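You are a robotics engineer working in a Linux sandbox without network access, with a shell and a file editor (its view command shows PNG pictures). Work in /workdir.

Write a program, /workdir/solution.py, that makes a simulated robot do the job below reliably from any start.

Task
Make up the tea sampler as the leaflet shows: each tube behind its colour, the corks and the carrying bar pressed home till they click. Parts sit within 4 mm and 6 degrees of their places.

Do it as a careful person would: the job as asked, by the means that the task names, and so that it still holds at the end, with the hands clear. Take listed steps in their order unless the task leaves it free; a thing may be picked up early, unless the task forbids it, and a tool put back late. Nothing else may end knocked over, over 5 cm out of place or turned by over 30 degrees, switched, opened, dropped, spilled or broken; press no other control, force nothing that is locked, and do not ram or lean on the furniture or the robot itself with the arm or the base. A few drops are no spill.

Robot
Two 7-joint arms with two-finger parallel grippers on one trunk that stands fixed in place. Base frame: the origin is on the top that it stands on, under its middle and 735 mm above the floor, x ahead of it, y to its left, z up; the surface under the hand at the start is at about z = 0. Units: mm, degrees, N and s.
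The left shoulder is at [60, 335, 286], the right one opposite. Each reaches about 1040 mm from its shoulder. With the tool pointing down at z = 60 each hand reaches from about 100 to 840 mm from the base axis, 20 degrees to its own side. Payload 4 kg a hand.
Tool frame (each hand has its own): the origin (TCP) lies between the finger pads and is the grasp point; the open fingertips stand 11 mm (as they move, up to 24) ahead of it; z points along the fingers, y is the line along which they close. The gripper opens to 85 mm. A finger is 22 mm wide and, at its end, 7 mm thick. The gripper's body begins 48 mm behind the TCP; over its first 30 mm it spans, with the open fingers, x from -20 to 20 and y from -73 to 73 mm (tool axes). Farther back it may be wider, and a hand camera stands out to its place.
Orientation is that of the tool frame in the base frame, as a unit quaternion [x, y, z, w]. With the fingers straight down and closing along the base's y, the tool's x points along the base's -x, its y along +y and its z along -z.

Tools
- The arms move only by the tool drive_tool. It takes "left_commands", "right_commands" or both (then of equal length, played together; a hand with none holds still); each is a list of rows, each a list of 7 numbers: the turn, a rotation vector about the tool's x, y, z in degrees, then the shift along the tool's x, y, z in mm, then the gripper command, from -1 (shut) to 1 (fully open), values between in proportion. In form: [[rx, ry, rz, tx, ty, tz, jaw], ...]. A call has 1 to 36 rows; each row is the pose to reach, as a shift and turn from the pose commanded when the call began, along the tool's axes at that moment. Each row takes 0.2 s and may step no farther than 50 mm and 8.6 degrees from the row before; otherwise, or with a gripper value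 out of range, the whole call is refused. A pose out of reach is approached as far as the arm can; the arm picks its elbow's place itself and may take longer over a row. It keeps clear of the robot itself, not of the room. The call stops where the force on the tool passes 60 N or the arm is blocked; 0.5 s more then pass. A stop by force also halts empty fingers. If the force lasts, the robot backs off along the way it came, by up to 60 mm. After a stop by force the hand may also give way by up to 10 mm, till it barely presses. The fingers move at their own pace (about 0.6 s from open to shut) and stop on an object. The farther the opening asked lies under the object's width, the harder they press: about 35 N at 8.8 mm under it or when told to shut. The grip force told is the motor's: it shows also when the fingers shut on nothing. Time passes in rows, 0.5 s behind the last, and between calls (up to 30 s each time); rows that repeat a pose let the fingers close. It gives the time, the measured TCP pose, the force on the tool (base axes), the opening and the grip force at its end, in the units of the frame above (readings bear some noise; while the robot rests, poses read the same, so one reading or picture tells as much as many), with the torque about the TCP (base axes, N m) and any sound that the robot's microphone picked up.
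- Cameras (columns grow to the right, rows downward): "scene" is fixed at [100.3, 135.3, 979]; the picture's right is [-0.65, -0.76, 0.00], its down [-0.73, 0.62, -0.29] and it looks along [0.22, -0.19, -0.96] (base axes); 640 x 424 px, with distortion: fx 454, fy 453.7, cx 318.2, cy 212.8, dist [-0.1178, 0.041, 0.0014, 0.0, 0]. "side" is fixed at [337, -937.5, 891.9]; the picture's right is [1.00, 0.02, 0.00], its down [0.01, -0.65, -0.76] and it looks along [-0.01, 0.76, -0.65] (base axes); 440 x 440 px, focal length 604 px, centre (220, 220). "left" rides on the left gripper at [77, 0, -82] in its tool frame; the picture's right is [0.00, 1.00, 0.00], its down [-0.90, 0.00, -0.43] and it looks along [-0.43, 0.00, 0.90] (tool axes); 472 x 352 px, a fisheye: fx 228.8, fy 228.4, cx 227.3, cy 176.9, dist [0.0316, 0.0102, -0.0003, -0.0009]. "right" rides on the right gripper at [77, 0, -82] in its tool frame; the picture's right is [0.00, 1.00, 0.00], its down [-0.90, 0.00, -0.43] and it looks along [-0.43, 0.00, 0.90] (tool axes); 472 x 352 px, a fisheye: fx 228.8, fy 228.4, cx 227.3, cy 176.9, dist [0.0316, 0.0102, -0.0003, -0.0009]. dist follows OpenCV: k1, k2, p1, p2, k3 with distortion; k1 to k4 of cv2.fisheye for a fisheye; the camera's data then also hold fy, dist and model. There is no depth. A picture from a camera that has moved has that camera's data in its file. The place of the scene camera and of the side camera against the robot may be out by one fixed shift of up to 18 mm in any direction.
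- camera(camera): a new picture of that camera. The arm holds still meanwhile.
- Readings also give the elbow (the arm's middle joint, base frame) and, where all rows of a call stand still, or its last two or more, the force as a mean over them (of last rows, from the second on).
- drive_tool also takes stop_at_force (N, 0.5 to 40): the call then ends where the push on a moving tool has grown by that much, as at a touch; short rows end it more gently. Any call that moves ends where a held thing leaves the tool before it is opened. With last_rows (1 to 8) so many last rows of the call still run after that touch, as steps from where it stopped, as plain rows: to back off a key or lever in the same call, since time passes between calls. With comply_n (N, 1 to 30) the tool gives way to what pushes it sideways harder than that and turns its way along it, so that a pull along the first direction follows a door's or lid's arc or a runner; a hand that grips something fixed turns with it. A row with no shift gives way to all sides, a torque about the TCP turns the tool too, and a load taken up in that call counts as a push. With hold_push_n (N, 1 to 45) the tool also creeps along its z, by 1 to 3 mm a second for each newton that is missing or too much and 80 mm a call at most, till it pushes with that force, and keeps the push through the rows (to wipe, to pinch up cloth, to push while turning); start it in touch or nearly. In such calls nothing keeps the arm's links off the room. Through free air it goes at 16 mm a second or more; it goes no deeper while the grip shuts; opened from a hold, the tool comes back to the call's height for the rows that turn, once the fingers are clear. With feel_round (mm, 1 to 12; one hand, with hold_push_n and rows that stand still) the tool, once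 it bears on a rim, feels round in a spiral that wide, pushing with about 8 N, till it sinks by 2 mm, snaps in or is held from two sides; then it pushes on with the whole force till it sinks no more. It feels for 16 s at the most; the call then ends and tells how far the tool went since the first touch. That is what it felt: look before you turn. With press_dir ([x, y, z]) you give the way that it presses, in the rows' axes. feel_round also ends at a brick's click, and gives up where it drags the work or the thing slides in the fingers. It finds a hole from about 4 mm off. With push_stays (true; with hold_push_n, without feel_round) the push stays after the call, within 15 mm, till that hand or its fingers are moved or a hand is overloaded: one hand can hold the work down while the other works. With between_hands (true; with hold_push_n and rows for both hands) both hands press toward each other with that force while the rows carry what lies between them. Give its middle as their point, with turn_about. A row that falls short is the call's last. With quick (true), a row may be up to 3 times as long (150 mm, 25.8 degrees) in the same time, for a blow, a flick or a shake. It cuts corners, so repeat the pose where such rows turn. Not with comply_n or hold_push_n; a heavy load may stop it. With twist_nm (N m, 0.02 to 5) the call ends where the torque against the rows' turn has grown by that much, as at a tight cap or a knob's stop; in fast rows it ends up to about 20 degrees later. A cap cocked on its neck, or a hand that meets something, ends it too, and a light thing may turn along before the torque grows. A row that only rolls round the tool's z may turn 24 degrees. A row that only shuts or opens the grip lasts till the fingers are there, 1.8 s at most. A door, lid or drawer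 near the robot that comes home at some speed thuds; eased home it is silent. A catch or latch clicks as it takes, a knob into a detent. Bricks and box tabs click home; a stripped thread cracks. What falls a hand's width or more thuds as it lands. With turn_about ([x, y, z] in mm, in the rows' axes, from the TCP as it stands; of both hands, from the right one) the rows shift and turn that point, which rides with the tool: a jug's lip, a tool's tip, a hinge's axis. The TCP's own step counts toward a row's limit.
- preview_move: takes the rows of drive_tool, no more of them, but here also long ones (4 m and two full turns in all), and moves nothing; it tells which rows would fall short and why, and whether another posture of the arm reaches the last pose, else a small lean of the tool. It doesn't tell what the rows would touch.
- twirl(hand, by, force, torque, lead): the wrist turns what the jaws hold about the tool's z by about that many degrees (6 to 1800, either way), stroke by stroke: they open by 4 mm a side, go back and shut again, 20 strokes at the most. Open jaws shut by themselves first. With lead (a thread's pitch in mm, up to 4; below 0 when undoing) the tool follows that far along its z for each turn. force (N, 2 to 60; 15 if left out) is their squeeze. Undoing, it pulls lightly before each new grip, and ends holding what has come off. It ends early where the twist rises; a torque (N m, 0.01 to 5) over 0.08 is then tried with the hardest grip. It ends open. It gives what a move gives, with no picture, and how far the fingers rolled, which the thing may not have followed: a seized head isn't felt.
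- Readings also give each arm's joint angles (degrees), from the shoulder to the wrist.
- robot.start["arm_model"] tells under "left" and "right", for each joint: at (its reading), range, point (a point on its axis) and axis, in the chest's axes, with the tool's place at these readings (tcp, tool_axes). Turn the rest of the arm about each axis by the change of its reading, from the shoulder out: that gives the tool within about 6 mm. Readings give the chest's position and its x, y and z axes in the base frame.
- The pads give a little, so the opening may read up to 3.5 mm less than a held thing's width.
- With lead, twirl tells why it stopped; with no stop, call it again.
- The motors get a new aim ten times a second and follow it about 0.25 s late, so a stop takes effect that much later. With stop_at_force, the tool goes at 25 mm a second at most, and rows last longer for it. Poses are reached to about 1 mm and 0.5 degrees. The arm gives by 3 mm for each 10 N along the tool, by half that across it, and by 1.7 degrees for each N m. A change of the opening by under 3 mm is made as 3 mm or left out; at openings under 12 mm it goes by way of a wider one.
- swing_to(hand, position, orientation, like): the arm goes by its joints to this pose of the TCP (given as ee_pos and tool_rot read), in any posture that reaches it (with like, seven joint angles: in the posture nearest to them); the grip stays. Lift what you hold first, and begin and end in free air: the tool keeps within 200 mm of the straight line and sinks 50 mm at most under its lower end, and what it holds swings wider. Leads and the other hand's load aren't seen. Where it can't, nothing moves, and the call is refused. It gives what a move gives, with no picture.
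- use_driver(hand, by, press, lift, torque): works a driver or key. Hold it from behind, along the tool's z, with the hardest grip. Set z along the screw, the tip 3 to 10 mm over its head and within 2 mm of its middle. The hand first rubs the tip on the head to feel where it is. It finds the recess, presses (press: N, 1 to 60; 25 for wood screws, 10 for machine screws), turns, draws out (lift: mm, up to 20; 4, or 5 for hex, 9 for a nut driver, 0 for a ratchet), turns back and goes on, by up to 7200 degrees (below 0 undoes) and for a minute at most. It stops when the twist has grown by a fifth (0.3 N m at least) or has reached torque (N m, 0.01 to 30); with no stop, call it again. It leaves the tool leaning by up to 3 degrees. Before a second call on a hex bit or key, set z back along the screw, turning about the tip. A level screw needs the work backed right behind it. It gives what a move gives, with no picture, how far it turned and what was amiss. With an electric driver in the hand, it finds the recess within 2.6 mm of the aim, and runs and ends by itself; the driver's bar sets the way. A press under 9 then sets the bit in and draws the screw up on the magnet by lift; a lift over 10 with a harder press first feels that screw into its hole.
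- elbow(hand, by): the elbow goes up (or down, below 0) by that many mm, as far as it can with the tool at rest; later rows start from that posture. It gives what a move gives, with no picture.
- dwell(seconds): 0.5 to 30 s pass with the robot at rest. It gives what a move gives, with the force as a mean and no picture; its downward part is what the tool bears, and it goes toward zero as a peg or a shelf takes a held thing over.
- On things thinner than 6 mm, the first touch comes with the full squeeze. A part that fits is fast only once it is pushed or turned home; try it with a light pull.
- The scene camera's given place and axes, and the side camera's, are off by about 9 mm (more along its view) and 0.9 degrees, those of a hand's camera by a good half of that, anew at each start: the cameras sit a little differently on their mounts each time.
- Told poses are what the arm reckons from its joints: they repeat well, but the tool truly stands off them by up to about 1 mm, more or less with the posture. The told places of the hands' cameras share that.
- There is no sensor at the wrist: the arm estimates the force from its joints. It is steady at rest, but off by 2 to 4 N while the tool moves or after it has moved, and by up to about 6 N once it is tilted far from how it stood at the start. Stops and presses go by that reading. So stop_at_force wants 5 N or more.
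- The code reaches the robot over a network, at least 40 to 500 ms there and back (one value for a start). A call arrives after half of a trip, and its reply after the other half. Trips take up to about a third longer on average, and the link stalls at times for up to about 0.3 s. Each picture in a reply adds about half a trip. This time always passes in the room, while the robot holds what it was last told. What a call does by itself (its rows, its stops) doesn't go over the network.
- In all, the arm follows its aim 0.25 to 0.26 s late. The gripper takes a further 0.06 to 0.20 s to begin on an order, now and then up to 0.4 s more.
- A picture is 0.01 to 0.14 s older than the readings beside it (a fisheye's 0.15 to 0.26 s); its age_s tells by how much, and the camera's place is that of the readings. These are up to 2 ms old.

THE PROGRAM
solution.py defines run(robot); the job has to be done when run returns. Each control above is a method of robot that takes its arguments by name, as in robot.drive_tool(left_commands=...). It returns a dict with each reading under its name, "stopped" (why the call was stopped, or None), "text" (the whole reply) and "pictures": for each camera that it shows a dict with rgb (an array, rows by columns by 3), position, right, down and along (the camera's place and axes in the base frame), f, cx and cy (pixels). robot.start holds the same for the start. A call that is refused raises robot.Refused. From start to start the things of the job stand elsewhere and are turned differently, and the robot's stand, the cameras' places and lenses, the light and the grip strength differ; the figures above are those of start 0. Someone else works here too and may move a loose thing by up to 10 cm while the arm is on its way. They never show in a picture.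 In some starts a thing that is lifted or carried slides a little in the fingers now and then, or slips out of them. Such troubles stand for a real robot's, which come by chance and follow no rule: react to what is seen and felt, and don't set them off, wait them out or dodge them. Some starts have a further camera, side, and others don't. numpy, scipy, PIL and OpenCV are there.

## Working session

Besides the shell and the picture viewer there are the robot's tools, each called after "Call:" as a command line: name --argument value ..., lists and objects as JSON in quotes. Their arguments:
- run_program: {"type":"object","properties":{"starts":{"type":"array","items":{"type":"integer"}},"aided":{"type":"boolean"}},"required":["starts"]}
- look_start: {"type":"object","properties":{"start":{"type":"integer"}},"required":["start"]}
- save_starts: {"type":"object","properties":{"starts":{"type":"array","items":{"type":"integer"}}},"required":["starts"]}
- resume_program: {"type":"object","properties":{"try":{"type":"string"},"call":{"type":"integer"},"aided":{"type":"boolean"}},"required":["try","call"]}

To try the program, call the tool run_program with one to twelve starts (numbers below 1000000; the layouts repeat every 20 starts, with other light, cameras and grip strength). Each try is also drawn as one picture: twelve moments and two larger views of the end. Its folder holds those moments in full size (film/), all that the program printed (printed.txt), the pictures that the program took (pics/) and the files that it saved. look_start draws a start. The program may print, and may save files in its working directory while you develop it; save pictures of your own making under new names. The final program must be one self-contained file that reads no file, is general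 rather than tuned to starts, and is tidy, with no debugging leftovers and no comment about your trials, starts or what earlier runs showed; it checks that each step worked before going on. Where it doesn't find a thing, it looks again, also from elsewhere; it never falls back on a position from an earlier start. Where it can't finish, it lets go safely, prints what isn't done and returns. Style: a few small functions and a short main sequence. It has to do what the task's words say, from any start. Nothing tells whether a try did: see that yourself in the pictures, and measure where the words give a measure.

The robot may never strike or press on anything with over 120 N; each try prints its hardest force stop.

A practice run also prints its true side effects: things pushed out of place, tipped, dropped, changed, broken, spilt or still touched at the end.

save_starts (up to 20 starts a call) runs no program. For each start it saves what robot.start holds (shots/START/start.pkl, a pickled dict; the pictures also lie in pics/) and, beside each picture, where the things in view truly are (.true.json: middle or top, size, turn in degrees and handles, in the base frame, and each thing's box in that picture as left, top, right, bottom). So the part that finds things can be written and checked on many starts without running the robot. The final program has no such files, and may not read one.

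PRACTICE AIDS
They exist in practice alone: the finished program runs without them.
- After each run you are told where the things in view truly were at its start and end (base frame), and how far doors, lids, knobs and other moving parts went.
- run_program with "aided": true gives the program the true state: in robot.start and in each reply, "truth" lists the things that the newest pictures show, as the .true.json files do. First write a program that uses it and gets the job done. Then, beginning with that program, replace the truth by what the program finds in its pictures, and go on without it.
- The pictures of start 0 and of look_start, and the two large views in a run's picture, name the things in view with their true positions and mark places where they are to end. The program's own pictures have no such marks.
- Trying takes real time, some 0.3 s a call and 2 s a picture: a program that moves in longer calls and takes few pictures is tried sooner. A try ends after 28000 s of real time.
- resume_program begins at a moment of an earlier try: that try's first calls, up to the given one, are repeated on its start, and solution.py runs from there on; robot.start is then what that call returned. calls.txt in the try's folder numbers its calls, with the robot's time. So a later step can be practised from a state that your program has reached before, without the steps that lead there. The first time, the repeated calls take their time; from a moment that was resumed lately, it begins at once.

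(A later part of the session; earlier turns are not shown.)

Call:
run_program --starts '[0,1,2,3,5,8,10,16]' --aided true

```text
start 0: the program ran to its end; ended at 373 s after 268 calls; force stops 0; side effects: none; picture: runs/008_start0/film.png
truly, at the start (base frame, mm): hole plate middle [311.0, -4.0, 21.0], turned -90.0 degrees; green tea tube middle [291.0, 196.0, 57.0], turned -90.0 degrees; yellow tea tube middle [291.0, 316.0, 57.0], turned -90.0 degrees; red tea tube middle [391.0, 226.0, 57.0], turned -90.0 degrees; blue tea tube middle [291.0, 256.0, 57.0], turned -90.0 degrees; white tea tube middle [391.0, 286.0, 57.0], turned -90.0 degrees; cork middle [297.0, -191.0, 22.0], turned 29.0 degrees; cork middle [301.0, -264.0, 22.0], turned -90.0 degrees; cork middle [301.0, -324.0, 22.0], turned -90.0 degrees; cork middle [381.0, -234.0, 22.0], turned -90.0 degrees; cork middle [381.0, -294.0, 22.0], turned -90.0 degrees; carrying bar middle [241.0, -4.0, 26.0], turned -90.0 degrees; sampler rack middle [413.0, -4.0, 79.0], turned -90.0 degrees; sampler work board middle [351.0, -4.0, 16.0], turned -90.0 degrees; sampler leaflet middle [614.0, -133.0, 133.0], turned -90.0 degrees
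truly, at the end (base frame, mm): hole plate middle [422.0, -3.0, 71.0], turned -90.0 degrees; green tea tube middle [421.0, 82.0, 75.0], turned -90.0 degrees; yellow tea tube middle [422.0, 39.0, 75.0], turned -90.0 degrees; red tea tube middle [422.0, -4.0, 75.0], turned -90.0 degrees; blue tea tube middle [422.0, -46.0, 75.0], turned -90.0 degrees; white tea tube middle [422.0, -89.0, 75.0], turned -90.0 degrees; cork middle [422.0, -89.0, 123.0], turned 29.0 degrees; cork middle [422.0, -4.0, 123.0], turned -90.0 degrees; cork middle [421.0, 82.0, 123.0], turned -90.0 degrees; cork middle [422.0, -46.0, 123.0], turned -90.0 degrees; cork middle [422.0, 39.0, 123.0], turned -90.0 degrees; carrying bar middle [421.0, -4.0, 147.0], turned -90.0 degrees; sampler leaflet middle [614.0, -133.0, 133.0], turned -90.0 degrees; sampler work board middle [351.0, -4.0, 16.0], turned -90.0 degrees; sampler rack middle [414.0, -4.0, 79.0], turned -90.0 degrees
-16.8]), -90.0, 0)
r [241.  -4.  73.] e [0.1 0.  0.4] [0.   0.   0.08] F [0.1, 2.0, -3.0] T [-0.27, -0.01, -0.15] w 18.0 g 34.6 el [235.9, -185.9, 640.0] t 347.8 []
r [241.  -4. 200.] e [-0.6  0.   0.1] [0.08 0.08 0.08] F [-0.9, 1.8, -2.1] T [-0.28, -0.08, -0.13] w 18.0 g 34.5 el [181.9, -260.2, 683.1] t 349.5 []
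## lift carrying bar ([240.0, -4.0, 183.0], array([ -0.4,   0. , -17.1]), -90.0, 0)
r [421.2  -4.  200. ] e [ 0.7 -0.5  0.3] [ 0.08 -0.08  0.08] F [1.4, 2.3, -1.7] T [-0.45, 0.31, -0.18] w 18.0 g 34.8 el [272.9, -250.0, 640.0] t 351.7 []
r [421.2  -4.  182. ] e [-0.3  0.3 -0.7] [0.08 0.08 0.08] F [2.0, 1.0, -1.6] T [-0.11, 0.28, -0.06] w 18.0 g 34.6 el [278.9, -244.9, 635.2] t 352.8 []
## over carrying bar ([421.0, -4.0, 164.0], array([  0.1,  -0.3, -17.3]), -90.0, 0)
r [421.2  -4.  165.2] e [0.1 0.3 0. ] [ 0.08 -0.08  0.08] F [1.5, 0.3, 0.8] T [-0.12, 0.28, -0.14] w 18.0 g 35.1 el [285.1, -241.1, 629.9] t 355.5 ["stopped in row 8 (right hand): the force on the tool changed by as much as was asked; the commanded pose now lies on the row's line, as far along as the tool got"]
r [421.2  -4.  165.1] e [0.4 0.4 0. ] [ 0.08 -0.08  0.08] F [-0.3, -1.9, 11.2] T [-0.16, 0.42, -0.13] w 18.0 g 35.1 el [285.1, -241.1, 629.9] t 357.4 []
r [421.2  -4.  165. ] e [0.6 0.5 0. ] [ 0.08 -0.24  0.16] F [-1.9, -3.8, 18.5] T [-0.17, 0.48, -0.15] w 18.0 g 34.8 el [285.1, -241.1, 629.9] t 359.4 []
r [421.2  -4.  164. ] e [0.4 0.  0. ] [ 0.08 -0.24  0.16] F [-3.2, -5.3, 24.6] T [-0.25, 0.58, -0.08] w 18.0 g 35.1 el [285.1, -241.1, 629.9] t 361.3 ['heard: snap']
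r [421.2  -4.  164. ] e [ 0.2  0.  -0.1] [ 0.08 -0.24  0.16] F [1.8, 0.5, -0.3] T [-0.13, 0.46, -0.08] w 45.2 g 0.1 el [285.1, -241.1, 629.9] t 363.5 []
r [421.2  -4.  240. ] e [ -0.1   0.1 -12.8] [ 0.08 -0.24  0.16] F [0.9, 0.5, -2.3] T [-0.1, 0.13, 0.01] w 45.2 g 0.1 el [262.9, -254.0, 646.1] t 364.8 []
sync r [421.2  -4.  225. ] e [ 0.   0.3 -0.4] [ 0.08 -0.24  0.16] F [1.1, 0.5, -1.1] T [-0.18, 0.2, -0.12] w 45.2 g 0.0 el [264.1, -253.0, 645.9] t 365.7 []
## done carrying bar ([421.0, -4.0, 147.0], array([ -0.2,  -0.3, -77.6]), -90.0, 0)
r [331.2  -4.  220. ] e [-0.3 -0.1  0.3] [ 0.02 -0.04 -0.11] F [1.1, 1.8, 0.2] T [-0.26, 0.2, -0.23] w 85.2 g 0.1 el [200.8, -269.1, 678.1] t 369.6 []
## end carrying bar ([421.0, -4.0, 147.0], array([ 90.1,   0.1, -73.3]), -90.0, 0)
r [ 361.2 -304.   300. ] e [ 0.1 -0.3  0. ] [0. 0. 0.] F [0.6, 1.3, -0.6] T [-0.22, 0.1, -0.04] w 85.2 g 0.0 el [65.0, -342.1, 706.0] t 372.8 []

start 1: the program ran to its end; ended at 342 s after 268 calls; force stops 0; side effects: none; picture: runs/008_start1/film.png
truly, at the start (base frame, mm): hole plate middle [317.0, 30.0, 21.0], turned -82.0 degrees; green tea tube middle [291.0, 246.0, 57.0], turned -90.0 degrees; yellow tea tube middle [291.0, 366.0, 57.0], turned -90.0 degrees; red tea tube middle [391.0, 276.0, 57.0], turned -90.0 degrees; blue tea tube middle [291.0, 306.0, 57.0], turned -90.0 degrees; white tea tube middle [391.0, 336.0, 57.0], turned -90.0 degrees; cork middle [315.0, -146.0, 22.0], turned -95.0 degrees; cork middle [301.0, -214.0, 22.0], turned -90.0 degrees; cork middle [301.0, -274.0, 22.0], turned -90.0 degrees; cork middle [381.0, -184.0, 22.0], turned -90.0 degrees; cork middle [381.0, -244.0, 22.0], turned -90.0 degrees; carrying bar middle [241.0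, 46.0, 26.0], turned -90.0 degrees; sampler leaflet middle [627.0, -57.0, 133.0], turned -90.0 degrees; sampler rack middle [414.0, 46.0, 79.0], turned -90.0 degrees; sampler work board middle [351.0, 46.0, 16.0], turned -90.0 degrees
truly, at the end (base frame, mm): hole plate middle [422.0, 47.0, 71.0], turned -90.0 degrees; green tea tube middle [422.0, 132.0, 75.0], turned -90.0 degrees; yellow tea tube middle [422.0, 89.0, 75.0], turned -98.0 degrees; red tea tube middle [422.0, 46.0, 75.0], turned -90.0 degrees; blue tea tube middle [422.0, 3.0, 75.0], turned -90.0 degrees; white tea tube middle [422.0, -40.0, 75.0], turned -90.0 degrees; cork middle [422.0, -40.0, 123.0], turned -96.0 degrees; cork middle [422.0, 46.0, 123.0], turned -90.0 degrees; cork middle [422.0, 132.0, 123.0], turned -90.0 degrees; cork middle [422.0, 3.0, 123.0], turned -90.0 degrees; cork middle [422.0, 89.0, 123.0], turned -90.0 degrees; carrying bar middle [421.0, 46.0, 147.0], turned -90.0 degrees; sampler work board middle [351.0, 46.0, 16.0], turned -90.0 degrees; sampler leaflet middle [627.0, -57.0, 133.0], turned -90.0 degrees; sampler rack middle [414.0, 46.0, 79.0], turned -90.0 degrees
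  46.  73.] e [-0.3  0.   0.4] [-0.08 -0.08 -0.08] F [3.4, -0.3, -0.7] T [0.08, 0.42, -0.13] w 18.1 g 33.9 el [231.0, -151.8, 626.0] t 318.7 []
r [241.  46. 200.] e [-0.1 -0.3  0. ] [-0.08 -0.08 -0.08] F [0.7, 0.8, -1.7] T [-0.08, 0.18, 0.0] w 18.1 g 33.5 el [191.0, -220.0, 670.1] t 320.4 []
## lift carrying bar ([241.0, 46.0, 183.0], array([  0.1,   0.3, -17. ]), -90.0, 0)
r [422.2  46.  200. ] e [ 0.  -0.6 -0.1] [-0.08 -0.08 -0.08] F [1.9, 0.6, -0.6] T [-0.16, 0.23, -0.1] w 18.1 g 34.2 el [277.9, -209.1, 625.0] t 322.4 []
r [422.2  46.  182. ] e [-0.6  0.3  0.1] [-0.16 -0.   -0.08] F [1.8, 0.6, 0.1] T [-0.04, 0.28, -0.12] w 18.1 g 34.2 el [283.0, -205.0, 620.1] t 323.4 []
## over carrying bar ([422.0, 46.0, 165.0], array([  0.4,  -0.3, -17.1]), -90.0, 0)
r [422.2  46.  164.8] e [-0.7  0.1  0. ] [-0.08  0.08 -0.16] F [2.7, 1.2, 1.3] T [-0.27, 0.53, -0.07] w 18.1 g 33.2 el [288.2, -201.1, 615.1] t 326.0 ["stopped in row 9 (right hand): the force on the tool changed by as much as was asked; the commanded pose now lies on the row's line, as far along as the tool got"]
r [422.2  46.  164.7] e [-0.6  0.4  0. ] [-0.08 -0.08 -0.16] F [0.7, -1.3, 11.5] T [-0.31, 0.67, -0.06] w 18.1 g 33.9 el [288.2, -201.1, 615.1] t 327.8 []
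r [422.2  46.  164.6] e [-0.4  0.5  0. ] [-0.08 -0.08 -0.08] F [-0.6, -1.8, 16.2] T [-0.31, 0.67, -0.08] w 18.1 g 34.0 el [288.2, -201.1, 615.1] t 329.6 []
r [422.2  46.  163.7] e [-0.2  0.   0. ] [ 0.16 -0.16 -0.16] F [-2.2, -5.8, 23.2] T [-0.23, 0.7, -0.05] w 18.1 g 33.4 el [288.2, -201.1, 615.1] t 331.5 ['heard: snap']
r [422.2  46.  163.7] e [-0.2  0.  -0.2] [ 0.08 -0.08 -0.16] F [2.7, 1.3, -0.6] T [-0.17, 0.46, -0.05] w 45.1 g 0.1 el [288.2, -201.1, 615.1] t 333.3 []
r [422.2  46.  240. ] e [ -0.5  -0.1 -13. ] [ 0.08 -0.08 -0.16] F [1.3, 1.2, -1.5] T [-0.17, 0.15, -0.01] w 45.1 g 0.0 el [270.0, -213.0, 631.0] t 334.5 []
sync r [422.2  46.  225. ] e [-0.3 -0.2 -0.2] [ 0.08 -0.08 -0.16] F [0.7, 0.4, -0.7] T [-0.03, 0.12, 0.01] w 45.1 g 0.1 el [271.1, -212.9, 631.0] t 335.4 []
## done carrying bar ([421.0, 46.0, 147.0], array([ -0.9,   0.2, -77.8]), -90.0, 0)
r [332.2  46.  220. ] e [ 0.2 -0.1 -0.1] [ 0.13  0.08 -0.09] F [4.1, 1.5, -0.8] T [-0.1, 0.59, -0.1] w 85.3 g 0.1 el [213.9, -229.1, 664.0] t 339.0 []
## end carrying bar ([421.0, 46.0, 147.0], array([ 88.6,   0.1, -72.9]), -90.0, 0)
r [ 362.2 -254.   300. ] e [-0.5 -0.4 -0.1] [-0.11 -0.23  0.  ] F [1.0, -0.1, 1.0] T [0.04, 0.22, -0.13] w 85.3 g 0.0 el [76.0, -346.0, 706.0] t 341.7 []

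start 2: the program ran to its end; ended at 366 s after 268 calls; force stops 0; side effects: none; picture: runs/008_start2/film.png
truly, at the start (base frame, mm): hole plate middle [289.0, -1.0, 21.0], turned 91.0 degrees; green tea tube middle [291.0, 196.0, 57.0], turned -90.0 degrees; yellow tea tube middle [291.0, 316.0, 57.0], turned -90.0 degrees; red tea tube middle [391.0, 226.0, 57.0], turned -90.0 degrees; blue tea tube middle [291.0, 256.0, 57.0], turned -90.0 degrees; white tea tube middle [391.0, 286.0, 57.0], turned -90.0 degrees; cork middle [301.0, -204.0, 22.0], turned -90.0 degrees; cork middle [301.0, -264.0, 22.0], turned -90.0 degrees; cork middle [295.0, -309.0, 22.0], turned 176.0 degrees; cork middle [381.0, -234.0, 22.0], turned -90.0 degrees; cork middle [381.0, -294.0, 22.0], turned -90.0 degrees; carrying bar middle [241.0, -4.0, 26.0], turned -90.0 degrees; sampler leaflet middle [617.0, -142.0, 133.0], turned -90.0 degrees; sampler rack middle [413.0, -4.0, 79.0], turned -90.0 degrees; sampler work board middle [351.0, -4.0, 16.0], turned -90.0 degrees
truly, at the end (base frame, mm): hole plate middle [422.0, -3.0, 71.0], turned 90.0 degrees; green tea tube middle [422.0, 83.0, 75.0], turned -90.0 degrees; yellow tea tube middle [422.0, 39.0, 75.0], turned -90.0 degrees; red tea tube middle [422.0, -4.0, 75.0], turned -90.0 degrees; blue tea tube middle [422.0, -47.0, 75.0], turned -90.0 degrees; white tea tube middle [422.0, -90.0, 75.0], turned -90.0 degrees; cork middle [422.0, -90.0, 123.0], turned -90.0 degrees; cork middle [422.0, -4.0, 123.0], turned -90.0 degrees; cork middle [422.0, 83.0, 123.0], turned 175.0 degrees; cork middle [422.0, -47.0, 123.0], turned -90.0 degrees; cork middle [422.0, 39.0, 123.0], turned -90.0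 degrees; carrying bar middle [421.0, -4.0, 147.0], turned -90.0 degrees; sampler leaflet middle [617.0, -142.0, 133.0], turned -90.0 degrees; sampler work board middle [351.0, -4.0, 16.0], turned -90.0 degrees; sampler rack middle [414.0, -4.0, 79.0], turned -90.0 degrees
-90.0, 0)
r [240.  -4.  73.] e [ 0.1 -0.3 -0.1] [ 0.   -0.16 -0.  ] F [-0.6, -1.2, -1.2] T [0.2, -0.15, 0.03] w 18.1 g 31.8 el [237.0, -186.0, 639.2] t 340.8 []
r [240.  -4. 200.] e [ 0.  -0.6  0.3] [ 0.08 -0.08  0.08] F [-0.1, -1.8, 0.0] T [0.22, 0.06, 0.03] w 18.1 g 32.0 el [182.0, -261.0, 683.0] t 342.5 []
## lift carrying bar ([240.0, -5.0, 183.0], array([  0. ,  -0.4, -17.3]), -90.0, 0)
r [421.2  -4.  200. ] e [ 0.6 -0.2 -0.1] [ 0.   -0.16  0.08] F [0.0, -2.3, -0.5] T [0.24, -0.01, -0.03] w 18.1 g 32.0 el [278.0, -253.1, 638.0] t 344.8 []
r [421.2  -4.  182. ] e [-0.1  0.   0.3] [ 0.   -0.16  0.08] F [0.2, -1.3, 1.1] T [0.21, 0.1, 0.08] w 18.1 g 31.3 el [284.0, -249.9, 632.9] t 345.9 []
## over carrying bar ([421.0, -4.0, 165.0], array([ -0.1,   0. , -17.3]), -90.0, 0)
r [421.2  -4.  165.7] e [0.3 0.4 0. ] [ 0.   -0.16  0.08] F [0.8, -1.3, 0.3] T [0.25, 0.15, -0.02] w 18.1 g 31.8 el [290.1, -244.8, 628.1] t 348.7 ["stopped in row 9 (right hand): the force on the tool changed by as much as was asked; the commanded pose now lies on the row's line, as far along as the tool got"]
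r [421.2  -4.  165.5] e [0.4 0.6 0. ] [ 0.   -0.16  0.08] F [-1.1, -3.6, 11.5] T [0.18, 0.3, -0.03] w 18.1 g 32.0 el [290.1, -244.8, 628.1] t 350.7 []
r [421.2  -4.  165.4] e [0.5 0.7 0. ] [ 0.   -0.16  0.08] F [-2.2, -5.0, 17.0] T [0.15, 0.34, -0.02] w 18.1 g 32.0 el [290.1, -244.8, 628.1] t 352.6 []
r [421.2  -4.  164.1] e [0.3 0.5 0. ] [ 0.16 -0.32  0.08] F [-4.4, -6.7, 24.0] T [0.09, 0.34, -0.03] w 18.1 g 31.8 el [290.1, -244.8, 628.1] t 354.5 ['heard: snap']
r [421.2  -4.  164.1] e [-0.1  0.4 -0.1] [ 0.16 -0.32  0.08] F [0.7, -0.6, -0.7] T [0.12, 0.19, -0.01] w 45.1 g 0.1 el [289.0, -244.9, 627.9] t 356.6 []
r [421.2  -4.  240. ] e [  0.1  -0.3 -13.1] [-0.    0.16  0.16] F [0.6, -1.2, 0.2] T [0.33, 0.1, -0.04] w 45.1 g 0.0 el [269.0, -257.0, 644.1] t 357.9 []
sync r [421.2  -4.  225. ] e [0.2 0.  0.2] [-0.    0.16  0.16] F [0.8, -1.0, 0.8] T [0.3, 0.13, -0.02] w 45.1 g 0.0 el [270.1, -257.1, 642.8] t 358.9 []
## done carrying bar ([421.0, -4.0, 147.0], array([ -0.4,   0. , -78.2]), -90.0, 0)
r [331.2  -4.  220. ] e [ 0.  -0.6  0.3] [-0.25  0.08  0.07] F [-1.4, 0.8, 1.3] T [-0.04, -0.18, -0.01] w 85.3 g 0.1 el [208.1, -270.9, 676.0] t 362.7 []
## end carrying bar ([421.0, -4.0, 147.0], array([ 89.8,   0.6, -73.3]), -90.0, 0)
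r [ 361.2 -304.   300. ] e [0.2 0.1 0. ] [ 0.34 -0.11  0.11] F [0.2, -0.5, -0.4] T [0.14, -0.03, -0.02] w 85.3 g 0.0 el [64.0, -343.0, 706.1] t 365.8 []

start 3: the program ran to its end; ended at 318 s after 268 calls; force stops 0; side effects: none; picture: runs/008_start3/film.png
truly, at the start (base frame, mm): hole plate middle [308.0, 21.0, 21.0], turned -98.0 degrees; green tea tube middle [291.0, 196.0, 57.0], turned -90.0 degrees; yellow tea tube middle [291.0, 316.0, 57.0], turned -90.0 degrees; red tea tube middle [391.0, 226.0, 57.0], turned -90.0 degrees; blue tea tube middle [291.0, 256.0, 57.0], turned -90.0 degrees; white tea tube middle [391.0, 286.0, 57.0], turned -90.0 degrees; cork middle [319.0, -193.0, 22.0], turned -76.0 degrees; cork middle [315.0, -255.0, 22.0], turned 52.0 degrees; cork middle [301.0, -324.0, 22.0], turned -90.0 degrees; cork middle [381.0, -234.0, 22.0], turned -90.0 degrees; cork middle [381.0, -294.0, 22.0], turned -90.0 degrees; carrying bar middle [241.0, -4.0, 26.0], turned -90.0 degrees; sampler leaflet middle [620.0, -163.0, 133.0], turned -89.0 degrees; sampler rack middle [413.0, -4.0, 79.0], turned -90.0 degrees; sampler work board middle [351.0, -4.0, 16.0], turned -90.0 degrees
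truly, at the end (base frame, mm): hole plate middle [422.0, -3.0, 71.0], turned -90.0 degrees; green tea tube middle [422.0, 82.0, 75.0], turned -79.0 degrees; yellow tea tube middle [422.0, 39.0, 75.0], turned -90.0 degrees; red tea tube middle [422.0, -3.0, 75.0], turned -77.0 degrees; blue tea tube middle [422.0, -47.0, 75.0], turned -90.0 degrees; white tea tube middle [422.0, -90.0, 75.0], turned -90.0 degrees; cork middle [422.0, -90.0, 123.0], turned -77.0 degrees; cork middle [422.0, -3.0, 123.0], turned 52.0 degrees; cork middle [422.0, 82.0, 123.0], turned -90.0 degrees; cork middle [422.0, -47.0, 123.0], turned -77.0 degrees; cork middle [422.0, 39.0, 123.0], turned -90.0 degrees; carrying bar middle [421.0, -4.0, 147.0], turned -90.0 degrees; sampler leaflet middle [620.0, -163.0, 133.0], turned -89.0 degrees; sampler work board middle [351.0, -4.0, 16.0], turned -90.0 degrees; sampler rack middle [414.0, -4.0, 79.0], turned -90.0 degrees
, 0)
r [241.  -4.  73.] e [ 0.  -0.1  0.2] [ 0.16  0.   -0.  ] F [-1.1, -1.6, -1.9] T [0.25, -0.19, -0.13] w 18.0 g 39.6 el [233.0, -184.0, 640.9] t 295.9 []
r [241.  -4. 200.] e [ 0.1 -0.4  0.3] [ 0.16  0.   -0.  ] F [1.0, -0.6, -2.7] T [0.26, -0.1, -0.26] w 18.0 g 39.5 el [178.1, -260.0, 683.1] t 297.4 []
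## lift carrying bar ([241.0, -5.0, 181.0], array([ -0.1,  -0.6, -19.3]), -90.0, 0)
r [421.2  -4.  200. ] e [ 0.5 -0.1 -0.3] [ 0.16  0.   -0.  ] F [1.9, -1.0, -2.1] T [0.24, 0.02, -0.16] w 18.0 g 39.4 el [270.1, -247.1, 641.0] t 299.2 []
r [421.2  -4.  182. ] e [-0.2 -0.6  0. ] [ 0.16  0.   -0.  ] F [0.7, -1.3, -1.2] T [0.32, 0.01, 0.02] w 18.0 g 40.0 el [275.8, -243.9, 635.7] t 300.2 []
## over carrying bar ([421.0, -5.0, 162.0], array([  0. ,  -0.4, -20. ]), -90.0, 0)
r [421.2  -4.  167.4] e [0.5 0.2 0. ] [ 0.16  0.   -0.  ] F [0.1, 0.0, -1.8] T [-0.02, 0.09, 0.01] w 18.0 g 39.5 el [281.9, -240.2, 632.0] t 302.4 ["stopped in row 8 (right hand): the force on the tool changed by as much as was asked; the commanded pose now lies on the row's line, as far along as the tool got"]
r [421.2  -4.  167.2] e [0.6 0.6 0. ] [ 0.16  0.   -0.  ] F [-2.2, -2.5, 10.9] T [-0.12, 0.25, 0.0] w 18.0 g 39.8 el [282.0, -239.2, 632.0] t 304.2 []
r [421.2  -4.  167. ] e [0.6 0.7 0. ] [ 0.08 -0.08 -0.  ] F [-3.2, -2.6, 17.4] T [-0.2, 0.29, 0.0] w 18.0 g 39.9 el [282.0, -239.2, 632.0] t 305.9 []
r [421.2  -4.  166.4] e [0.4 0.  0. ] [ 0.08 -0.08 -0.  ] F [-3.8, -4.4, 22.4] T [-0.32, 0.42, 0.03] w 18.0 g 39.3 el [282.0, -239.2, 632.0] t 307.7 ['heard: snap']
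r [421.2  -4.  166.4] e [ 0.2  0.  -0.1] [ 0.08 -0.08 -0.  ] F [0.7, 0.2, -2.2] T [0.03, 0.06, 0.03] w 45.2 g 0.0 el [282.0, -239.2, 632.0] t 309.6 []
r [421.2  -4.  240. ] e [ -0.1   0.1 -12.9] [ 0.08 -0.24 -0.  ] F [0.6, -0.4, -0.9] T [0.1, 0.0, -0.15] w 45.2 g 0.0 el [260.0, -251.8, 647.9] t 310.8 []
sync r [421.2  -4.  225. ] e [ 0.   0.3 -0.4] [ 0.08 -0.08 -0.  ] F [0.7, -0.6, -0.9] T [0.11, -0.03, 0.01] w 45.2 g 0.1 el [261.1, -251.0, 647.1] t 311.6 []
## done carrying bar ([421.0, -4.0, 147.0], array([ -0.2,  -0.3, -77.6]), -90.0, 0)
r [331.2  -4.  220. ] e [ 0.1 -0.1  0. ] [ 0.   -0.17  0.  ] F [2.1, 0.3, -1.6] T [0.03, 0.06, -0.11] w 85.1 g 0.0 el [197.0, -267.9, 679.0] t 315.0 []
## end carrying bar ([421.0, -4.0, 147.0], array([ 89.7,   0.1, -73. ]), -90.0, 0)
r [ 361.2 -304.   300. ] e [ 0.1 -0.7 -0.2] [ 0.11  0.   -0.11] F [1.0, -1.0, -0.8] T [0.15, 0.02, -0.04] w 85.1 g 0.1 el [64.9, -341.0, 706.9] t 317.6 []

start 5: the program ran to its end; ended at 56 s after 38 calls; force stops 0; side effects: none; picture: runs/008_start5/film.png
truly, at the start (base frame, mm): hole plate middle [330.0, 9.0, 18.0], turned -89.0 degrees; green tea tube middle [291.0, 246.0, 57.0], turned -90.0 degrees; yellow tea tube middle [291.0, 366.0, 57.0], turned -90.0 degrees; red tea tube middle [391.0, 276.0, 57.0], turned -90.0 degrees; blue tea tube middle [291.0, 306.0, 57.0], turned -90.0 degrees; white tea tube middle [391.0, 336.0, 57.0], turned -90.0 degrees; cork middle [292.0, -160.0, 22.0], turned 127.0 degrees; cork middle [301.0, -214.0, 22.0], turned -90.0 degrees; cork middle [283.0, -269.0, 22.0], turned 51.0 degrees; cork middle [381.0, -184.0, 22.0], turned -90.0 degrees; cork middle [381.0, -244.0, 22.0], turned -90.0 degrees; carrying bar middle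 [241.0, 46.0, 26.0], turned -90.0 degrees; sampler work board middle [351.0, 46.0, 16.0], turned -90.0 degrees; sampler rack middle [414.0, 46.0, 79.0], turned -90.0 degrees; sampler leaflet middle [623.0, -84.0, 133.0], turned -89.0 degrees
truly, at the end (base frame, mm): hole plate middle [332.0, 10.0, 18.0], turned -89.0 degrees; green tea tube middle [291.0, 246.0, 57.0], turned -90.0 degrees; yellow tea tube middle [291.0, 366.0, 57.0], turned -90.0 degrees; red tea tube middle [391.0, 276.0, 57.0], turned -90.0 degrees; blue tea tube middle [291.0, 306.0, 57.0], turned -90.0 degrees; white tea tube middle [391.0, 336.0, 57.0], turned -90.0 degrees; cork middle [292.0, -160.0, 22.0], turned 127.0 degrees; cork middle [301.0, -214.0, 22.0], turned -90.0 degrees; cork middle [283.0, -269.0, 22.0], turned 51.0 degrees; cork middle [381.0, -184.0, 22.0], turned -90.0 degrees; cork middle [381.0, -244.0, 22.0], turned -90.0 degrees; carrying bar middle [241.0, 46.0, 26.0], turned -90.0 degrees; sampler leaflet middle [623.0, -84.0, 133.0], turned -89.0 degrees; sampler work board middle [351.0, 46.0, 16.0], turned -90.0 degrees; sampler rack middle [414.0, 46.0, 79.0], turned -90.0 degrees
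5.2 g 0.1 el [83.1, 335.9, 706.0] t 24.2 []
r [402.2   6.  280. ] e [ 0.2  0.3 -0.4] [-0.11 -0.11 -0.11] F [0.0, -0.8, 0.0] T [0.13, 0.14, 0.05] w 85.2 g 0.0 el [296.9, -287.0, 630.9] t 26.7 []
r [362.2  46.  195. ] e [ 0.1 -0.2  0.7] [-0.07  0.19 -0.25] F [-0.4, -1.5, 0.6] T [0.09, 0.02, 0.16] w 85.2 g 0.1 el [238.2, -220.9, 651.1] t 29.0 []
r [392.2  46.  200. ] e [0.3 0.2 0.4] [ 0.11 -0.04  0.08] F [-1.3, 0.0, 0.7] T [-0.04, -0.26, 0.13] w 85.2 g 0.1 el [287.1, -228.0, 625.1] t 32.0 []
r [392.2  26.  200. ] e [0.2 0.6 0.2] [-0.    0.16 -0.08] F [-0.5, 1.0, -0.3] T [-0.17, 0.03, 0.13] w 85.2 g 0.1 el [257.1, -223.9, 641.8] t 34.9 []
## cal hole plate ([330.0, 9.0, 18.0], array([ -62.4,  -17.6, -182.2]), -89.0, 2)
r [330.   9. 200.] e [-0.3  0.2  0.1] [ 0.16 -0.16 -0.11] F [-0.3, -0.2, -0.3] T [0.08, 0.0, 0.09] w 52.4 g 0.0 el [219.1, -241.0, 664.9] t 36.9 []
r [330.   9.  77.] e [0.1 0.  0.3] [ 0.08 -0.24 -0.19] F [0.7, -1.0, -0.3] T [0.19, 0.04, 0.02] w 52.4 g 0.0 el [267.9, -188.9, 623.0] t 38.8 []
## hover hole plate ([330.0, 9.0, 18.0], array([ -0.1,   0. , -59.3]), -89.0, 2)
r [330.   9.  37.] e [0.1 0.2 0. ] [ 0.   -0.16 -0.03] F [1.0, -0.8, 0.6] T [0.08, 0.22, 0.02] w 52.4 g 0.1 el [282.8, -166.9, 603.0] t 42.0 []
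r [330.   9.  37.] e [0.3 0.3 0.4] [ 0.08 -0.08 -0.03] F [0.9, -0.8, 0.6] T [0.09, 0.21, 0.04] w 44.0 g 36.8 el [282.8, -166.9, 603.0] t 43.7 []
## grip hole plate ([330.0, 9.0, 18.0], array([ -0.3,  -0.3, -19.4]), -89.0, 2)
r [330.   9.  67.] e [ 0.6 -0.4  0. ] [ 0.16 -0.16 -0.19] F [0.6, -0.1, 0.3] T [-0.02, 0.2, 0.04] w 5.2 g 2.9 el [272.0, -184.1, 619.0] t 45.8 ['stopped in row 3 (right hand): the held thing left the tool; the commanded pose is now the measured one']
r [330.   9. 185.] e [0.1 0.  0.2] [ 0.08 -0.08 -0.16] F [-1.5, -1.0, -0.3] T [-0.02, -0.18, 0.02] w 0.0 g 30.0 el [224.9, -237.1, 661.9] t 47.5 []
## lift hole plate ([332.0, 10.0, 18.0], array([   1.9,    1. , -167.2]), -89.0, 2)
r [422.2  46.  185. ] e [ 0.8 -0.8 -0.1] [ 0.   -0.16 -0.16] F [-2.0, -1.1, 1.3] T [0.12, -0.16, 0.08] w 0.0 g 29.6 el [281.0, -205.0, 621.9] t 49.8 []
r [422.2  46.  170. ] e [-0.2 -0.7  0.7] [ 0.   -0.16 -0.16] F [0.2, 0.5, 0.9] T [-0.14, 0.17, 0.09] w 0.0 g 29.6 el [285.0, -201.9, 617.9] t 51.1 []
## over hole plate ([332.0, 10.0, 18.0], array([ -90. ,  -35.3, -152.7]), -89.0, 2)
## LOST
r [ 362.2 -254.   300. ] e [-1.5 -1.6  0. ] [ 0.08 -0.24 -0.16] F [0.3, 1.1, -0.3] T [-0.18, -0.01, -0.09] w 0.0 g 29.9 el [71.9, -338.0, 706.0] t 54.5 []

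start 8: the program ran to its end; ended at 42 s after 38 calls; force stops 0; side effects: none; picture: runs/008_start8/film.png
truly, at the start (base frame, mm): hole plate middle [261.0, 63.0, 21.0], turned 99.0 degrees; green tea tube middle [241.0, 246.0, 57.0], turned -90.0 degrees; yellow tea tube middle [241.0, 366.0, 57.0], turned -90.0 degrees; red tea tube middle [341.0, 276.0, 57.0], turned -90.0 degrees; blue tea tube middle [241.0, 306.0, 57.0], turned -90.0 degrees; white tea tube middle [341.0, 336.0, 57.0], turned -90.0 degrees; cork middle [251.0, -154.0, 22.0], turned -90.0 degrees; cork middle [251.0, -214.0, 22.0], turned -90.0 degrees; cork middle [251.0, -274.0, 22.0], turned -90.0 degrees; cork middle [331.0, -184.0, 22.0], turned -90.0 degrees; cork middle [331.0, -244.0, 22.0], turned -90.0 degrees; carrying bar middle [191.0, 46.0, 26.0], turned -90.0 degrees; sampler leaflet middle [567.0, -100.0, 133.0], turned -91.0 degrees; sampler rack middle [363.0, 46.0, 79.0], turned -90.0 degrees; sampler work board middle [301.0, 46.0, 16.0], turned -90.0 degrees
truly, at the end (base frame, mm): hole plate middle [263.0, 62.0, 21.0], turned 99.0 degrees; green tea tube middle [241.0, 246.0, 57.0], turned -90.0 degrees; yellow tea tube middle [241.0, 366.0, 57.0], turned -90.0 degrees; red tea tube middle [341.0, 276.0, 57.0], turned -90.0 degrees; blue tea tube middle [241.0, 306.0, 57.0], turned -90.0 degrees; white tea tube middle [341.0, 336.0, 57.0], turned -90.0 degrees; cork middle [251.0, -154.0, 22.0], turned -90.0 degrees; cork middle [251.0, -214.0, 22.0], turned -90.0 degrees; cork middle [251.0, -274.0, 22.0], turned -90.0 degrees; cork middle [331.0, -184.0, 22.0], turned -90.0 degrees; cork middle [331.0, -244.0, 22.0], turned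 -90.0 degrees; carrying bar middle [191.0, 46.0, 26.0], turned -90.0 degrees; sampler leaflet middle [567.0, -100.0, 133.0], turned -91.0 degrees; sampler work board middle [301.0, 46.0, 16.0], turned -90.0 degrees; sampler rack middle [364.0, 46.0, 79.0], turned -90.0 degrees
1 g 0.0 el [31.9, 339.2, 706.1] t 19.1 []
r [351.2   6.  280. ] e [-0.7 -0.1 -0.4] [ 0.11 -0.11 -0.11] F [0.8, -0.4, -0.9] T [0.08, 0.01, 0.04] w 85.1 g 0.0 el [230.1, -274.1, 667.1] t 21.3 []
r [311.2  46.  195. ] e [-0.9  0.2 -0.4] [ 0.04  0.08 -0.23] F [1.8, 1.4, -0.6] T [-0.07, 0.26, -0.07] w 85.1 g 0.1 el [171.0, -204.1, 671.8] t 22.8 []
r [341.2  46.  200. ] e [ 0.6 -0.3 -0.6] [-0.09 -0.21 -0.03] F [1.4, 1.0, -1.2] T [-0.11, 0.21, 0.06] w 85.1 g 0.1 el [222.9, -207.0, 654.0] t 25.1 []
r [341.2  26.  200. ] e [-0.1 -0.1  0. ] [0.   0.   0.16] F [2.1, 0.8, -2.8] T [-0.16, 0.23, 0.04] w 85.1 g 0.1 el [196.9, -207.1, 664.1] t 27.1 []
## cal hole plate ([261.0, 63.0, 21.0], array([ -80.1,   37.1, -179. ]), 99.0, 0)
r [261.  63. 200.] e [-0.4 -0.1 -0.7] [0.   0.   0.08] F [0.7, 0.1, -1.5] T [0.08, 0.07, 0.15] w 52.4 g 0.1 el [173.0, -193.7, 667.8] t 28.6 []
r [261.  63.  74.] e [-0.1 -0.4 -0.4] [-0.09  0.07  0.01] F [0.8, 1.2, -1.1] T [-0.07, 0.19, 0.17] w 52.4 g 0.0 el [207.9, -130.2, 625.1] t 30.2 []
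## hover hole plate ([261.0, 63.0, 21.0], array([  0.1,   0.4, -52.6]), 99.0, 0)
r [261.  63.  34.] e [-0.2 -1.1 -0.4] [-0.09  0.07  0.01] F [0.6, -0.1, -1.9] T [0.12, 0.16, 0.02] w 52.0 g 0.2 el [219.1, -107.2, 604.9] t 32.7 []
r [261.  63.  34.] e [-0.1 -0.6  0.1] [-0.09  0.07  0.01] F [0.6, 0.5, -2.0] T [0.08, 0.06, 0.05] w 43.9 g 29.0 el [219.1, -107.2, 604.9] t 34.5 []
## grip hole plate ([261.0, 62.0, 21.0], array([  0.1,  -0.4, -13.1]), 99.0, 0)
r [261.  63.  64.] e [-0.1  0.  -0.4] [-0.09  0.07  0.01] F [2.5, 0.9, -1.3] T [-0.12, 0.33, 0.04] w 34.7 g 1.2 el [211.9, -124.8, 620.0] t 35.9 []
r [261.   63.   64.7] e [-0.1 -0.2  0. ] [-0.08  0.08  9.01] F [3.3, 0.6, 0.1] T [0.05, 0.47, 0.08] w 0.0 g 23.0 el [211.0, -125.0, 621.0] t 36.3 ['stopped in row 1 (right hand): the held thing left the tool; the commanded pose is now the measured one']
## lift hole plate ([263.0, 62.0, 21.0], array([  2.1,  -0.8, -43.7]), 99.0, 0)
r [371.2  46.  185. ] e [ 1.2 17.1 -0.2] [0.   0.   9.01] F [0.1, 0.4, -1.2] T [-0.04, -0.07, 0.0] w 0.0 g 23.2 el [232.9, -179.1, 639.0] t 38.4 []
r [371.2  46.  170. ] e [ 1.1 17.   0.1] [-0.08  0.08  9.01] F [0.9, 1.1, 0.3] T [-0.1, -0.03, -0.01] w 0.0 g 23.9 el [237.0, -175.1, 634.0] t 39.3 []
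## over hole plate ([263.0, 62.0, 21.0], array([-109.3,   -1. , -149.1]), 99.0, 0)
## LOST
r [ 311.2 -254.   300. ] e [49.3 11.6 -0.3] [-0.16 -0.    9.01] F [1.9, 1.8, -0.5] T [-0.27, 0.23, 0.06] w 0.0 g 22.9 el [76.2, -332.9, 705.9] t 42.0 []

start 10: the program ran to its end; ended at 362 s after 268 calls; force stops 0; side effects: none; picture: runs/008_start10/film.png
truly, at the start (base frame, mm): hole plate middle [311.0, -104.0, 21.0], turned -90.0 degrees; green tea tube middle [291.0, 96.0, 57.0], turned -90.0 degrees; yellow tea tube middle [291.0, 216.0, 57.0], turned -90.0 degrees; red tea tube middle [391.0, 126.0, 57.0], turned -90.0 degrees; blue tea tube middle [291.0, 156.0, 57.0], turned -90.0 degrees; white tea tube middle [391.0, 186.0, 57.0], turned -90.0 degrees; cork middle [301.0, -304.0, 22.0], turned -90.0 degrees; cork middle [301.0, -364.0, 22.0], turned -90.0 degrees; cork middle [301.0, -424.0, 22.0], turned -90.0 degrees; cork middle [381.0, -334.0, 22.0], turned -90.0 degrees; cork middle [381.0, -394.0, 22.0], turned -90.0 degrees; carrying bar middle [241.0, -104.0, 26.0], turned -90.0 degrees; sampler rack middle [413.0, -104.0, 79.0], turned -90.0 degrees; sampler leaflet middle [626.0, -223.0, 133.0], turned -91.0 degrees; sampler work board middle [351.0, -104.0, 16.0], turned -90.0 degrees
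truly, at the end (base frame, mm): hole plate middle [422.0, -103.0, 71.0], turned -90.0 degrees; green tea tube middle [422.0, -17.0, 75.0], turned -90.0 degrees; yellow tea tube middle [422.0, -60.0, 75.0], turned -90.0 degrees; red tea tube middle [422.0, -103.0, 75.0], turned -90.0 degrees; blue tea tube middle [422.0, -147.0, 75.0], turned -90.0 degrees; white tea tube middle [422.0, -189.0, 75.0], turned -90.0 degrees; cork middle [422.0, -189.0, 123.0], turned -90.0 degrees; cork middle [422.0, -103.0, 123.0], turned -90.0 degrees; cork middle [422.0, -17.0, 123.0], turned -90.0 degrees; cork middle [422.0, -147.0, 123.0], turned -90.0 degrees; cork middle [422.0, -60.0, 123.0], turned -90.0 degrees; carrying bar middle [421.0, -104.0, 147.0], turned -90.0 degrees; sampler leaflet middle [626.0, -223.0, 133.0], turned -91.0 degrees; sampler work board middle [351.0, -104.0, 16.0], turned -90.0 degrees; sampler rack middle [414.0, -104.0, 79.0], turned -90.0 degrees
 [-0.08  0.24  0.08] F [-0.5, -1.5, -0.9] T [0.1, -0.13, 0.08] w 17.9 g 40.1 el [145.0, -183.0, 671.0] t 337.5 []
r [ 241. -104.  200.] e [ 0.3 -0.4  0.3] [-0.08  0.08  0.08] F [-0.4, 0.3, -1.0] T [0.08, -0.31, 0.14] w 17.9 g 39.9 el [82.0, -292.0, 704.0] t 339.1 []
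## lift carrying bar ([241.0, -104.0, 183.0], array([ -0.3,   0.4, -17.3]), -90.0, 0)
r [ 421.2 -104.   200. ] e [ 0.4 -0.7  0.3] [ 0.24 -0.08 -0.  ] F [0.0, -1.0, -1.2] T [0.17, -0.23, 0.14] w 17.9 g 40.2 el [172.1, -205.9, 672.1] t 341.2 []
r [ 421.2 -104.   182. ] e [-0.1 -0.4 -0.4] [ 0.16  0.   -0.  ] F [0.1, -1.7, 0.6] T [0.3, -0.07, 0.14] w 17.9 g 39.8 el [178.9, -201.1, 667.9] t 342.3 []
## over carrying bar ([421.0, -104.0, 165.0], array([ -0.1,   0.4, -16.6]), -90.0, 0)
r [ 421.2 -104.   165. ] e [ 0.1 -0.3  0. ] [ 0.  0. -0.] F [-0.9, -1.3, 2.0] T [0.05, -0.08, 0.18] w 17.9 g 39.8 el [185.0, -190.0, 663.0] t 344.8 ["stopped in row 8 (right hand): the force on the tool changed by as much as was asked; the commanded pose now lies on the row's line, as far along as the tool got"]
r [ 421.2 -104.   164.9] e [ 0.3 -0.1  0. ] [-0.    0.16 -0.  ] F [-2.8, -2.0, 10.0] T [0.01, -0.01, 0.17] w 17.9 g 40.1 el [184.9, -189.9, 662.1] t 346.7 []
r [ 421.2 -104.   164.8] e [0.3 0.1 0. ] [ 0.  0. -0.] F [-2.9, -2.7, 16.1] T [-0.09, 0.05, 0.23] w 17.9 g 39.8 el [184.9, -190.0, 663.0] t 348.5 []
r [ 421.2 -104.   163.7] e [ 0.3 -0.2  0. ] [ 0.16  0.   -0.  ] F [-4.9, -4.5, 23.1] T [0.03, 0.16, 0.21] w 17.9 g 39.4 el [185.9, -191.0, 663.0] t 350.4 ['heard: snap']
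r [ 421.2 -104.   163.7] e [-0.1 -0.2 -0.1] [ 0.08 -0.08 -0.  ] F [-0.2, -0.9, 1.8] T [0.24, -0.02, 0.15] w 45.2 g 0.0 el [184.8, -190.9, 662.9] t 352.3 []
r [ 421.2 -104.   240. ] e [ -0.4   0.1 -10.6] [ 0.16 -0.16 -0.  ] F [-1.3, -1.1, -0.5] T [0.06, -0.44, 0.08] w 45.2 g 0.0 el [161.0, -217.1, 677.9] t 353.5 []
sync r [ 421.2 -104.   225. ] e [-0.3  0.1 -0.3] [ 0.08 -0.08 -0.  ] F [-1.5, -0.8, 0.2] T [0.04, -0.46, 0.15] w 44.9 g 0.2 el [163.0, -215.3, 676.9] t 354.6 []
## done carrying bar ([421.0, -104.0, 147.0], array([  0.1,  -0.1, -77.7]), -90.0, 0)
r [ 331.2 -104.   220. ] e [-0.4  0.3 -0.2] [-0.02 -0.15  0.11] F [0.7, -1.0, -0.5] T [0.28, -0.07, 0.2] w 84.8 g 0.0 el [79.9, -304.0, 705.0] t 358.3 []
## end carrying bar ([421.0, -104.0, 147.0], array([ 90.2,  -0.3, -72.8]), -90.0, 0)
r [ 361.2 -404.   300. ] e [-0.1  0.  -0.2] [ 0.   -0.23  0.  ] F [-1.4, -1.7, -0.6] T [0.29, -0.26, 0.13] w 85.2 g 0.0 el [58.8, -439.0, 693.1] t 361.6 []

start 16: the program ran to its end; ended at 454 s after 268 calls; force stops 0; side effects: none; picture: runs/008_start16/film.png
truly, at the start (base frame, mm): hole plate middle [311.0, -104.0, 21.0], turned -90.0 degrees; green tea tube middle [291.0, 96.0, 57.0], turned -90.0 degrees; yellow tea tube middle [291.0, 216.0, 57.0], turned -90.0 degrees; red tea tube middle [391.0, 126.0, 57.0], turned -90.0 degrees; blue tea tube middle [291.0, 156.0, 57.0], turned -90.0 degrees; white tea tube middle [391.0, 186.0, 57.0], turned -90.0 degrees; cork middle [297.0, -316.0, 22.0], turned 103.0 degrees; cork middle [301.0, -364.0, 22.0], turned -90.0 degrees; cork middle [301.0, -424.0, 22.0], turned -90.0 degrees; cork middle [381.0, -334.0, 22.0], turned -90.0 degrees; cork middle [381.0, -394.0, 22.0], turned -90.0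 degrees; carrying bar middle [241.0, -104.0, 26.0], turned -90.0 degrees; sampler leaflet middle [616.0, -224.0, 133.0], turned -90.0 degrees; sampler rack middle [413.0, -104.0, 79.0], turned -90.0 degrees; sampler work board middle [351.0, -104.0, 16.0], turned -90.0 degrees
truly, at the end (base frame, mm): hole plate middle [422.0, -103.0, 71.0], turned -90.0 degrees; green tea tube middle [422.0, -17.0, 75.0], turned -90.0 degrees; yellow tea tube middle [422.0, -61.0, 75.0], turned -90.0 degrees; red tea tube middle [422.0, -104.0, 75.0], turned -90.0 degrees; blue tea tube middle [422.0, -146.0, 75.0], turned -90.0 degrees; white tea tube middle [422.0, -190.0, 75.0], turned -91.0 degrees; cork middle [422.0, -190.0, 123.0], turned 103.0 degrees; cork middle [422.0, -104.0, 123.0], turned -90.0 degrees; cork middle [422.0, -17.0, 123.0], turned -90.0 degrees; cork middle [422.0, -146.0, 123.0], turned -90.0 degrees; cork middle [422.0, -61.0, 123.0], turned -90.0 degrees; carrying bar middle [421.0, -104.0, 147.0], turned -90.0 degrees; sampler leaflet middle [616.0, -224.0, 133.0], turned -90.0 degrees; sampler work board middle [351.0, -104.0, 16.0], turned -90.0 degrees; sampler rack middle [414.0, -104.0, 79.0], turned -90.0 degrees
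   0.16 -0.16] F [-0.3, 0.1, -1.5] T [-0.02, -0.07, -0.07] w 17.9 g 35.0 el [148.9, -187.1, 672.1] t 423.6 []
r [ 241. -104.  200.] e [-0.5  0.2  0.2] [-0.    0.16 -0.16] F [-0.8, -0.7, -0.5] T [0.12, -0.21, 0.05] w 17.9 g 35.1 el [83.0, -294.0, 704.0] t 425.7 []
## lift carrying bar ([241.0, -104.0, 183.0], array([  0.5,  -0.2, -17.2]), -90.0, 0)
r [ 421.2 -104.   200. ] e [ 0.5 -0.2 -0.1] [ 0.08  0.08 -0.16] F [-1.4, -0.4, 0.3] T [0.0, -0.35, 0.03] w 17.9 g 35.0 el [177.0, -214.0, 673.0] t 428.6 []
r [ 421.2 -104.   182. ] e [ 0.  -0.4  0.1] [ 0.08  0.08 -0.16] F [-0.4, -0.5, 0.9] T [0.18, -0.13, 0.19] w 17.9 g 35.0 el [184.0, -209.1, 668.9] t 429.9 []
## over carrying bar ([422.0, -104.0, 165.0], array([  0.8,   0.4, -17.1]), -90.0, 0)
r [ 421.2 -104.   164.9] e [0.1 0.1 0. ] [ 0.08  0.24 -0.16] F [-1.2, -0.3, 2.2] T [0.1, -0.28, 0.15] w 17.9 g 34.9 el [191.9, -203.0, 664.9] t 433.3 ["stopped in row 8 (right hand): the force on the tool changed by as much as was asked; the commanded pose now lies on the row's line, as far along as the tool got"]
r [ 421.2 -104.   164.7] e [0.3 0.3 0. ] [ 0.08  0.24 -0.16] F [-3.3, -1.4, 12.4] T [-0.07, -0.14, 0.16] w 17.9 g 34.7 el [193.1, -203.1, 665.1] t 435.4 []
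r [ 421.2 -104.   164.7] e [0.3 0.4 0. ] [ 0.08  0.08 -0.16] F [-2.9, -1.5, 15.7] T [-0.04, -0.08, 0.15] w 17.9 g 35.0 el [191.9, -203.3, 665.2] t 437.6 []
r [ 421.2 -104.   163.8] e [0.3 0.4 0. ] [ 0.08  0.08 -0.16] F [-5.9, -3.5, 24.2] T [-0.09, -0.05, 0.18] w 17.9 g 34.9 el [193.0, -202.9, 664.0] t 439.7 ['heard: snap']
r [ 421.2 -104.   163.8] e [ 0.   0.4 -0.1] [ 0.08  0.08 -0.16] F [-0.4, -0.2, 1.2] T [0.1, -0.17, 0.14] w 45.2 g 0.1 el [193.1, -203.8, 665.0] t 442.1 []
r [ 421.2 -104.   240. ] e [  0.4  -0.4 -10.9] [ 0.16  0.   -0.16] F [-1.0, 0.8, -0.7] T [-0.05, -0.19, -0.04] w 45.2 g 0.1 el [168.1, -227.0, 679.0] t 443.7 []
sync r [ 421.2 -104.   225. ] e [0.4 0.  0.1] [ 0.08  0.08 -0.16] F [-0.1, 0.6, 0.6] T [-0.07, -0.06, 0.09] w 45.2 g 0.1 el [170.0, -226.1, 677.9] t 444.9 []
## done carrying bar ([421.0, -104.0, 147.0], array([ -0.6,   0. , -78.1]), -90.0, 0)
r [ 331.2 -104.   220. ] e [ 0.1 -0.1 -0.2] [ 0.02 -0.28 -0.11] F [-0.5, 0.3, -0.6] T [0.04, -0.16, 0.01] w 85.1 g 0.0 el [83.0, -306.0, 705.0] t 449.5 []
## end carrying bar ([421.0, -104.0, 147.0], array([ 89.7,   0.1, -72.8]), -90.0, 0)
r [ 361.2 -404.   300. ] e [-0.2  0.  -0.3] [0.11 0.23 0.11] F [-1.1, 1.1, -0.4] T [-0.04, -0.11, -0.05] w 85.1 g 0.1 el [61.0, -439.0, 691.9] t 453.8 []
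```

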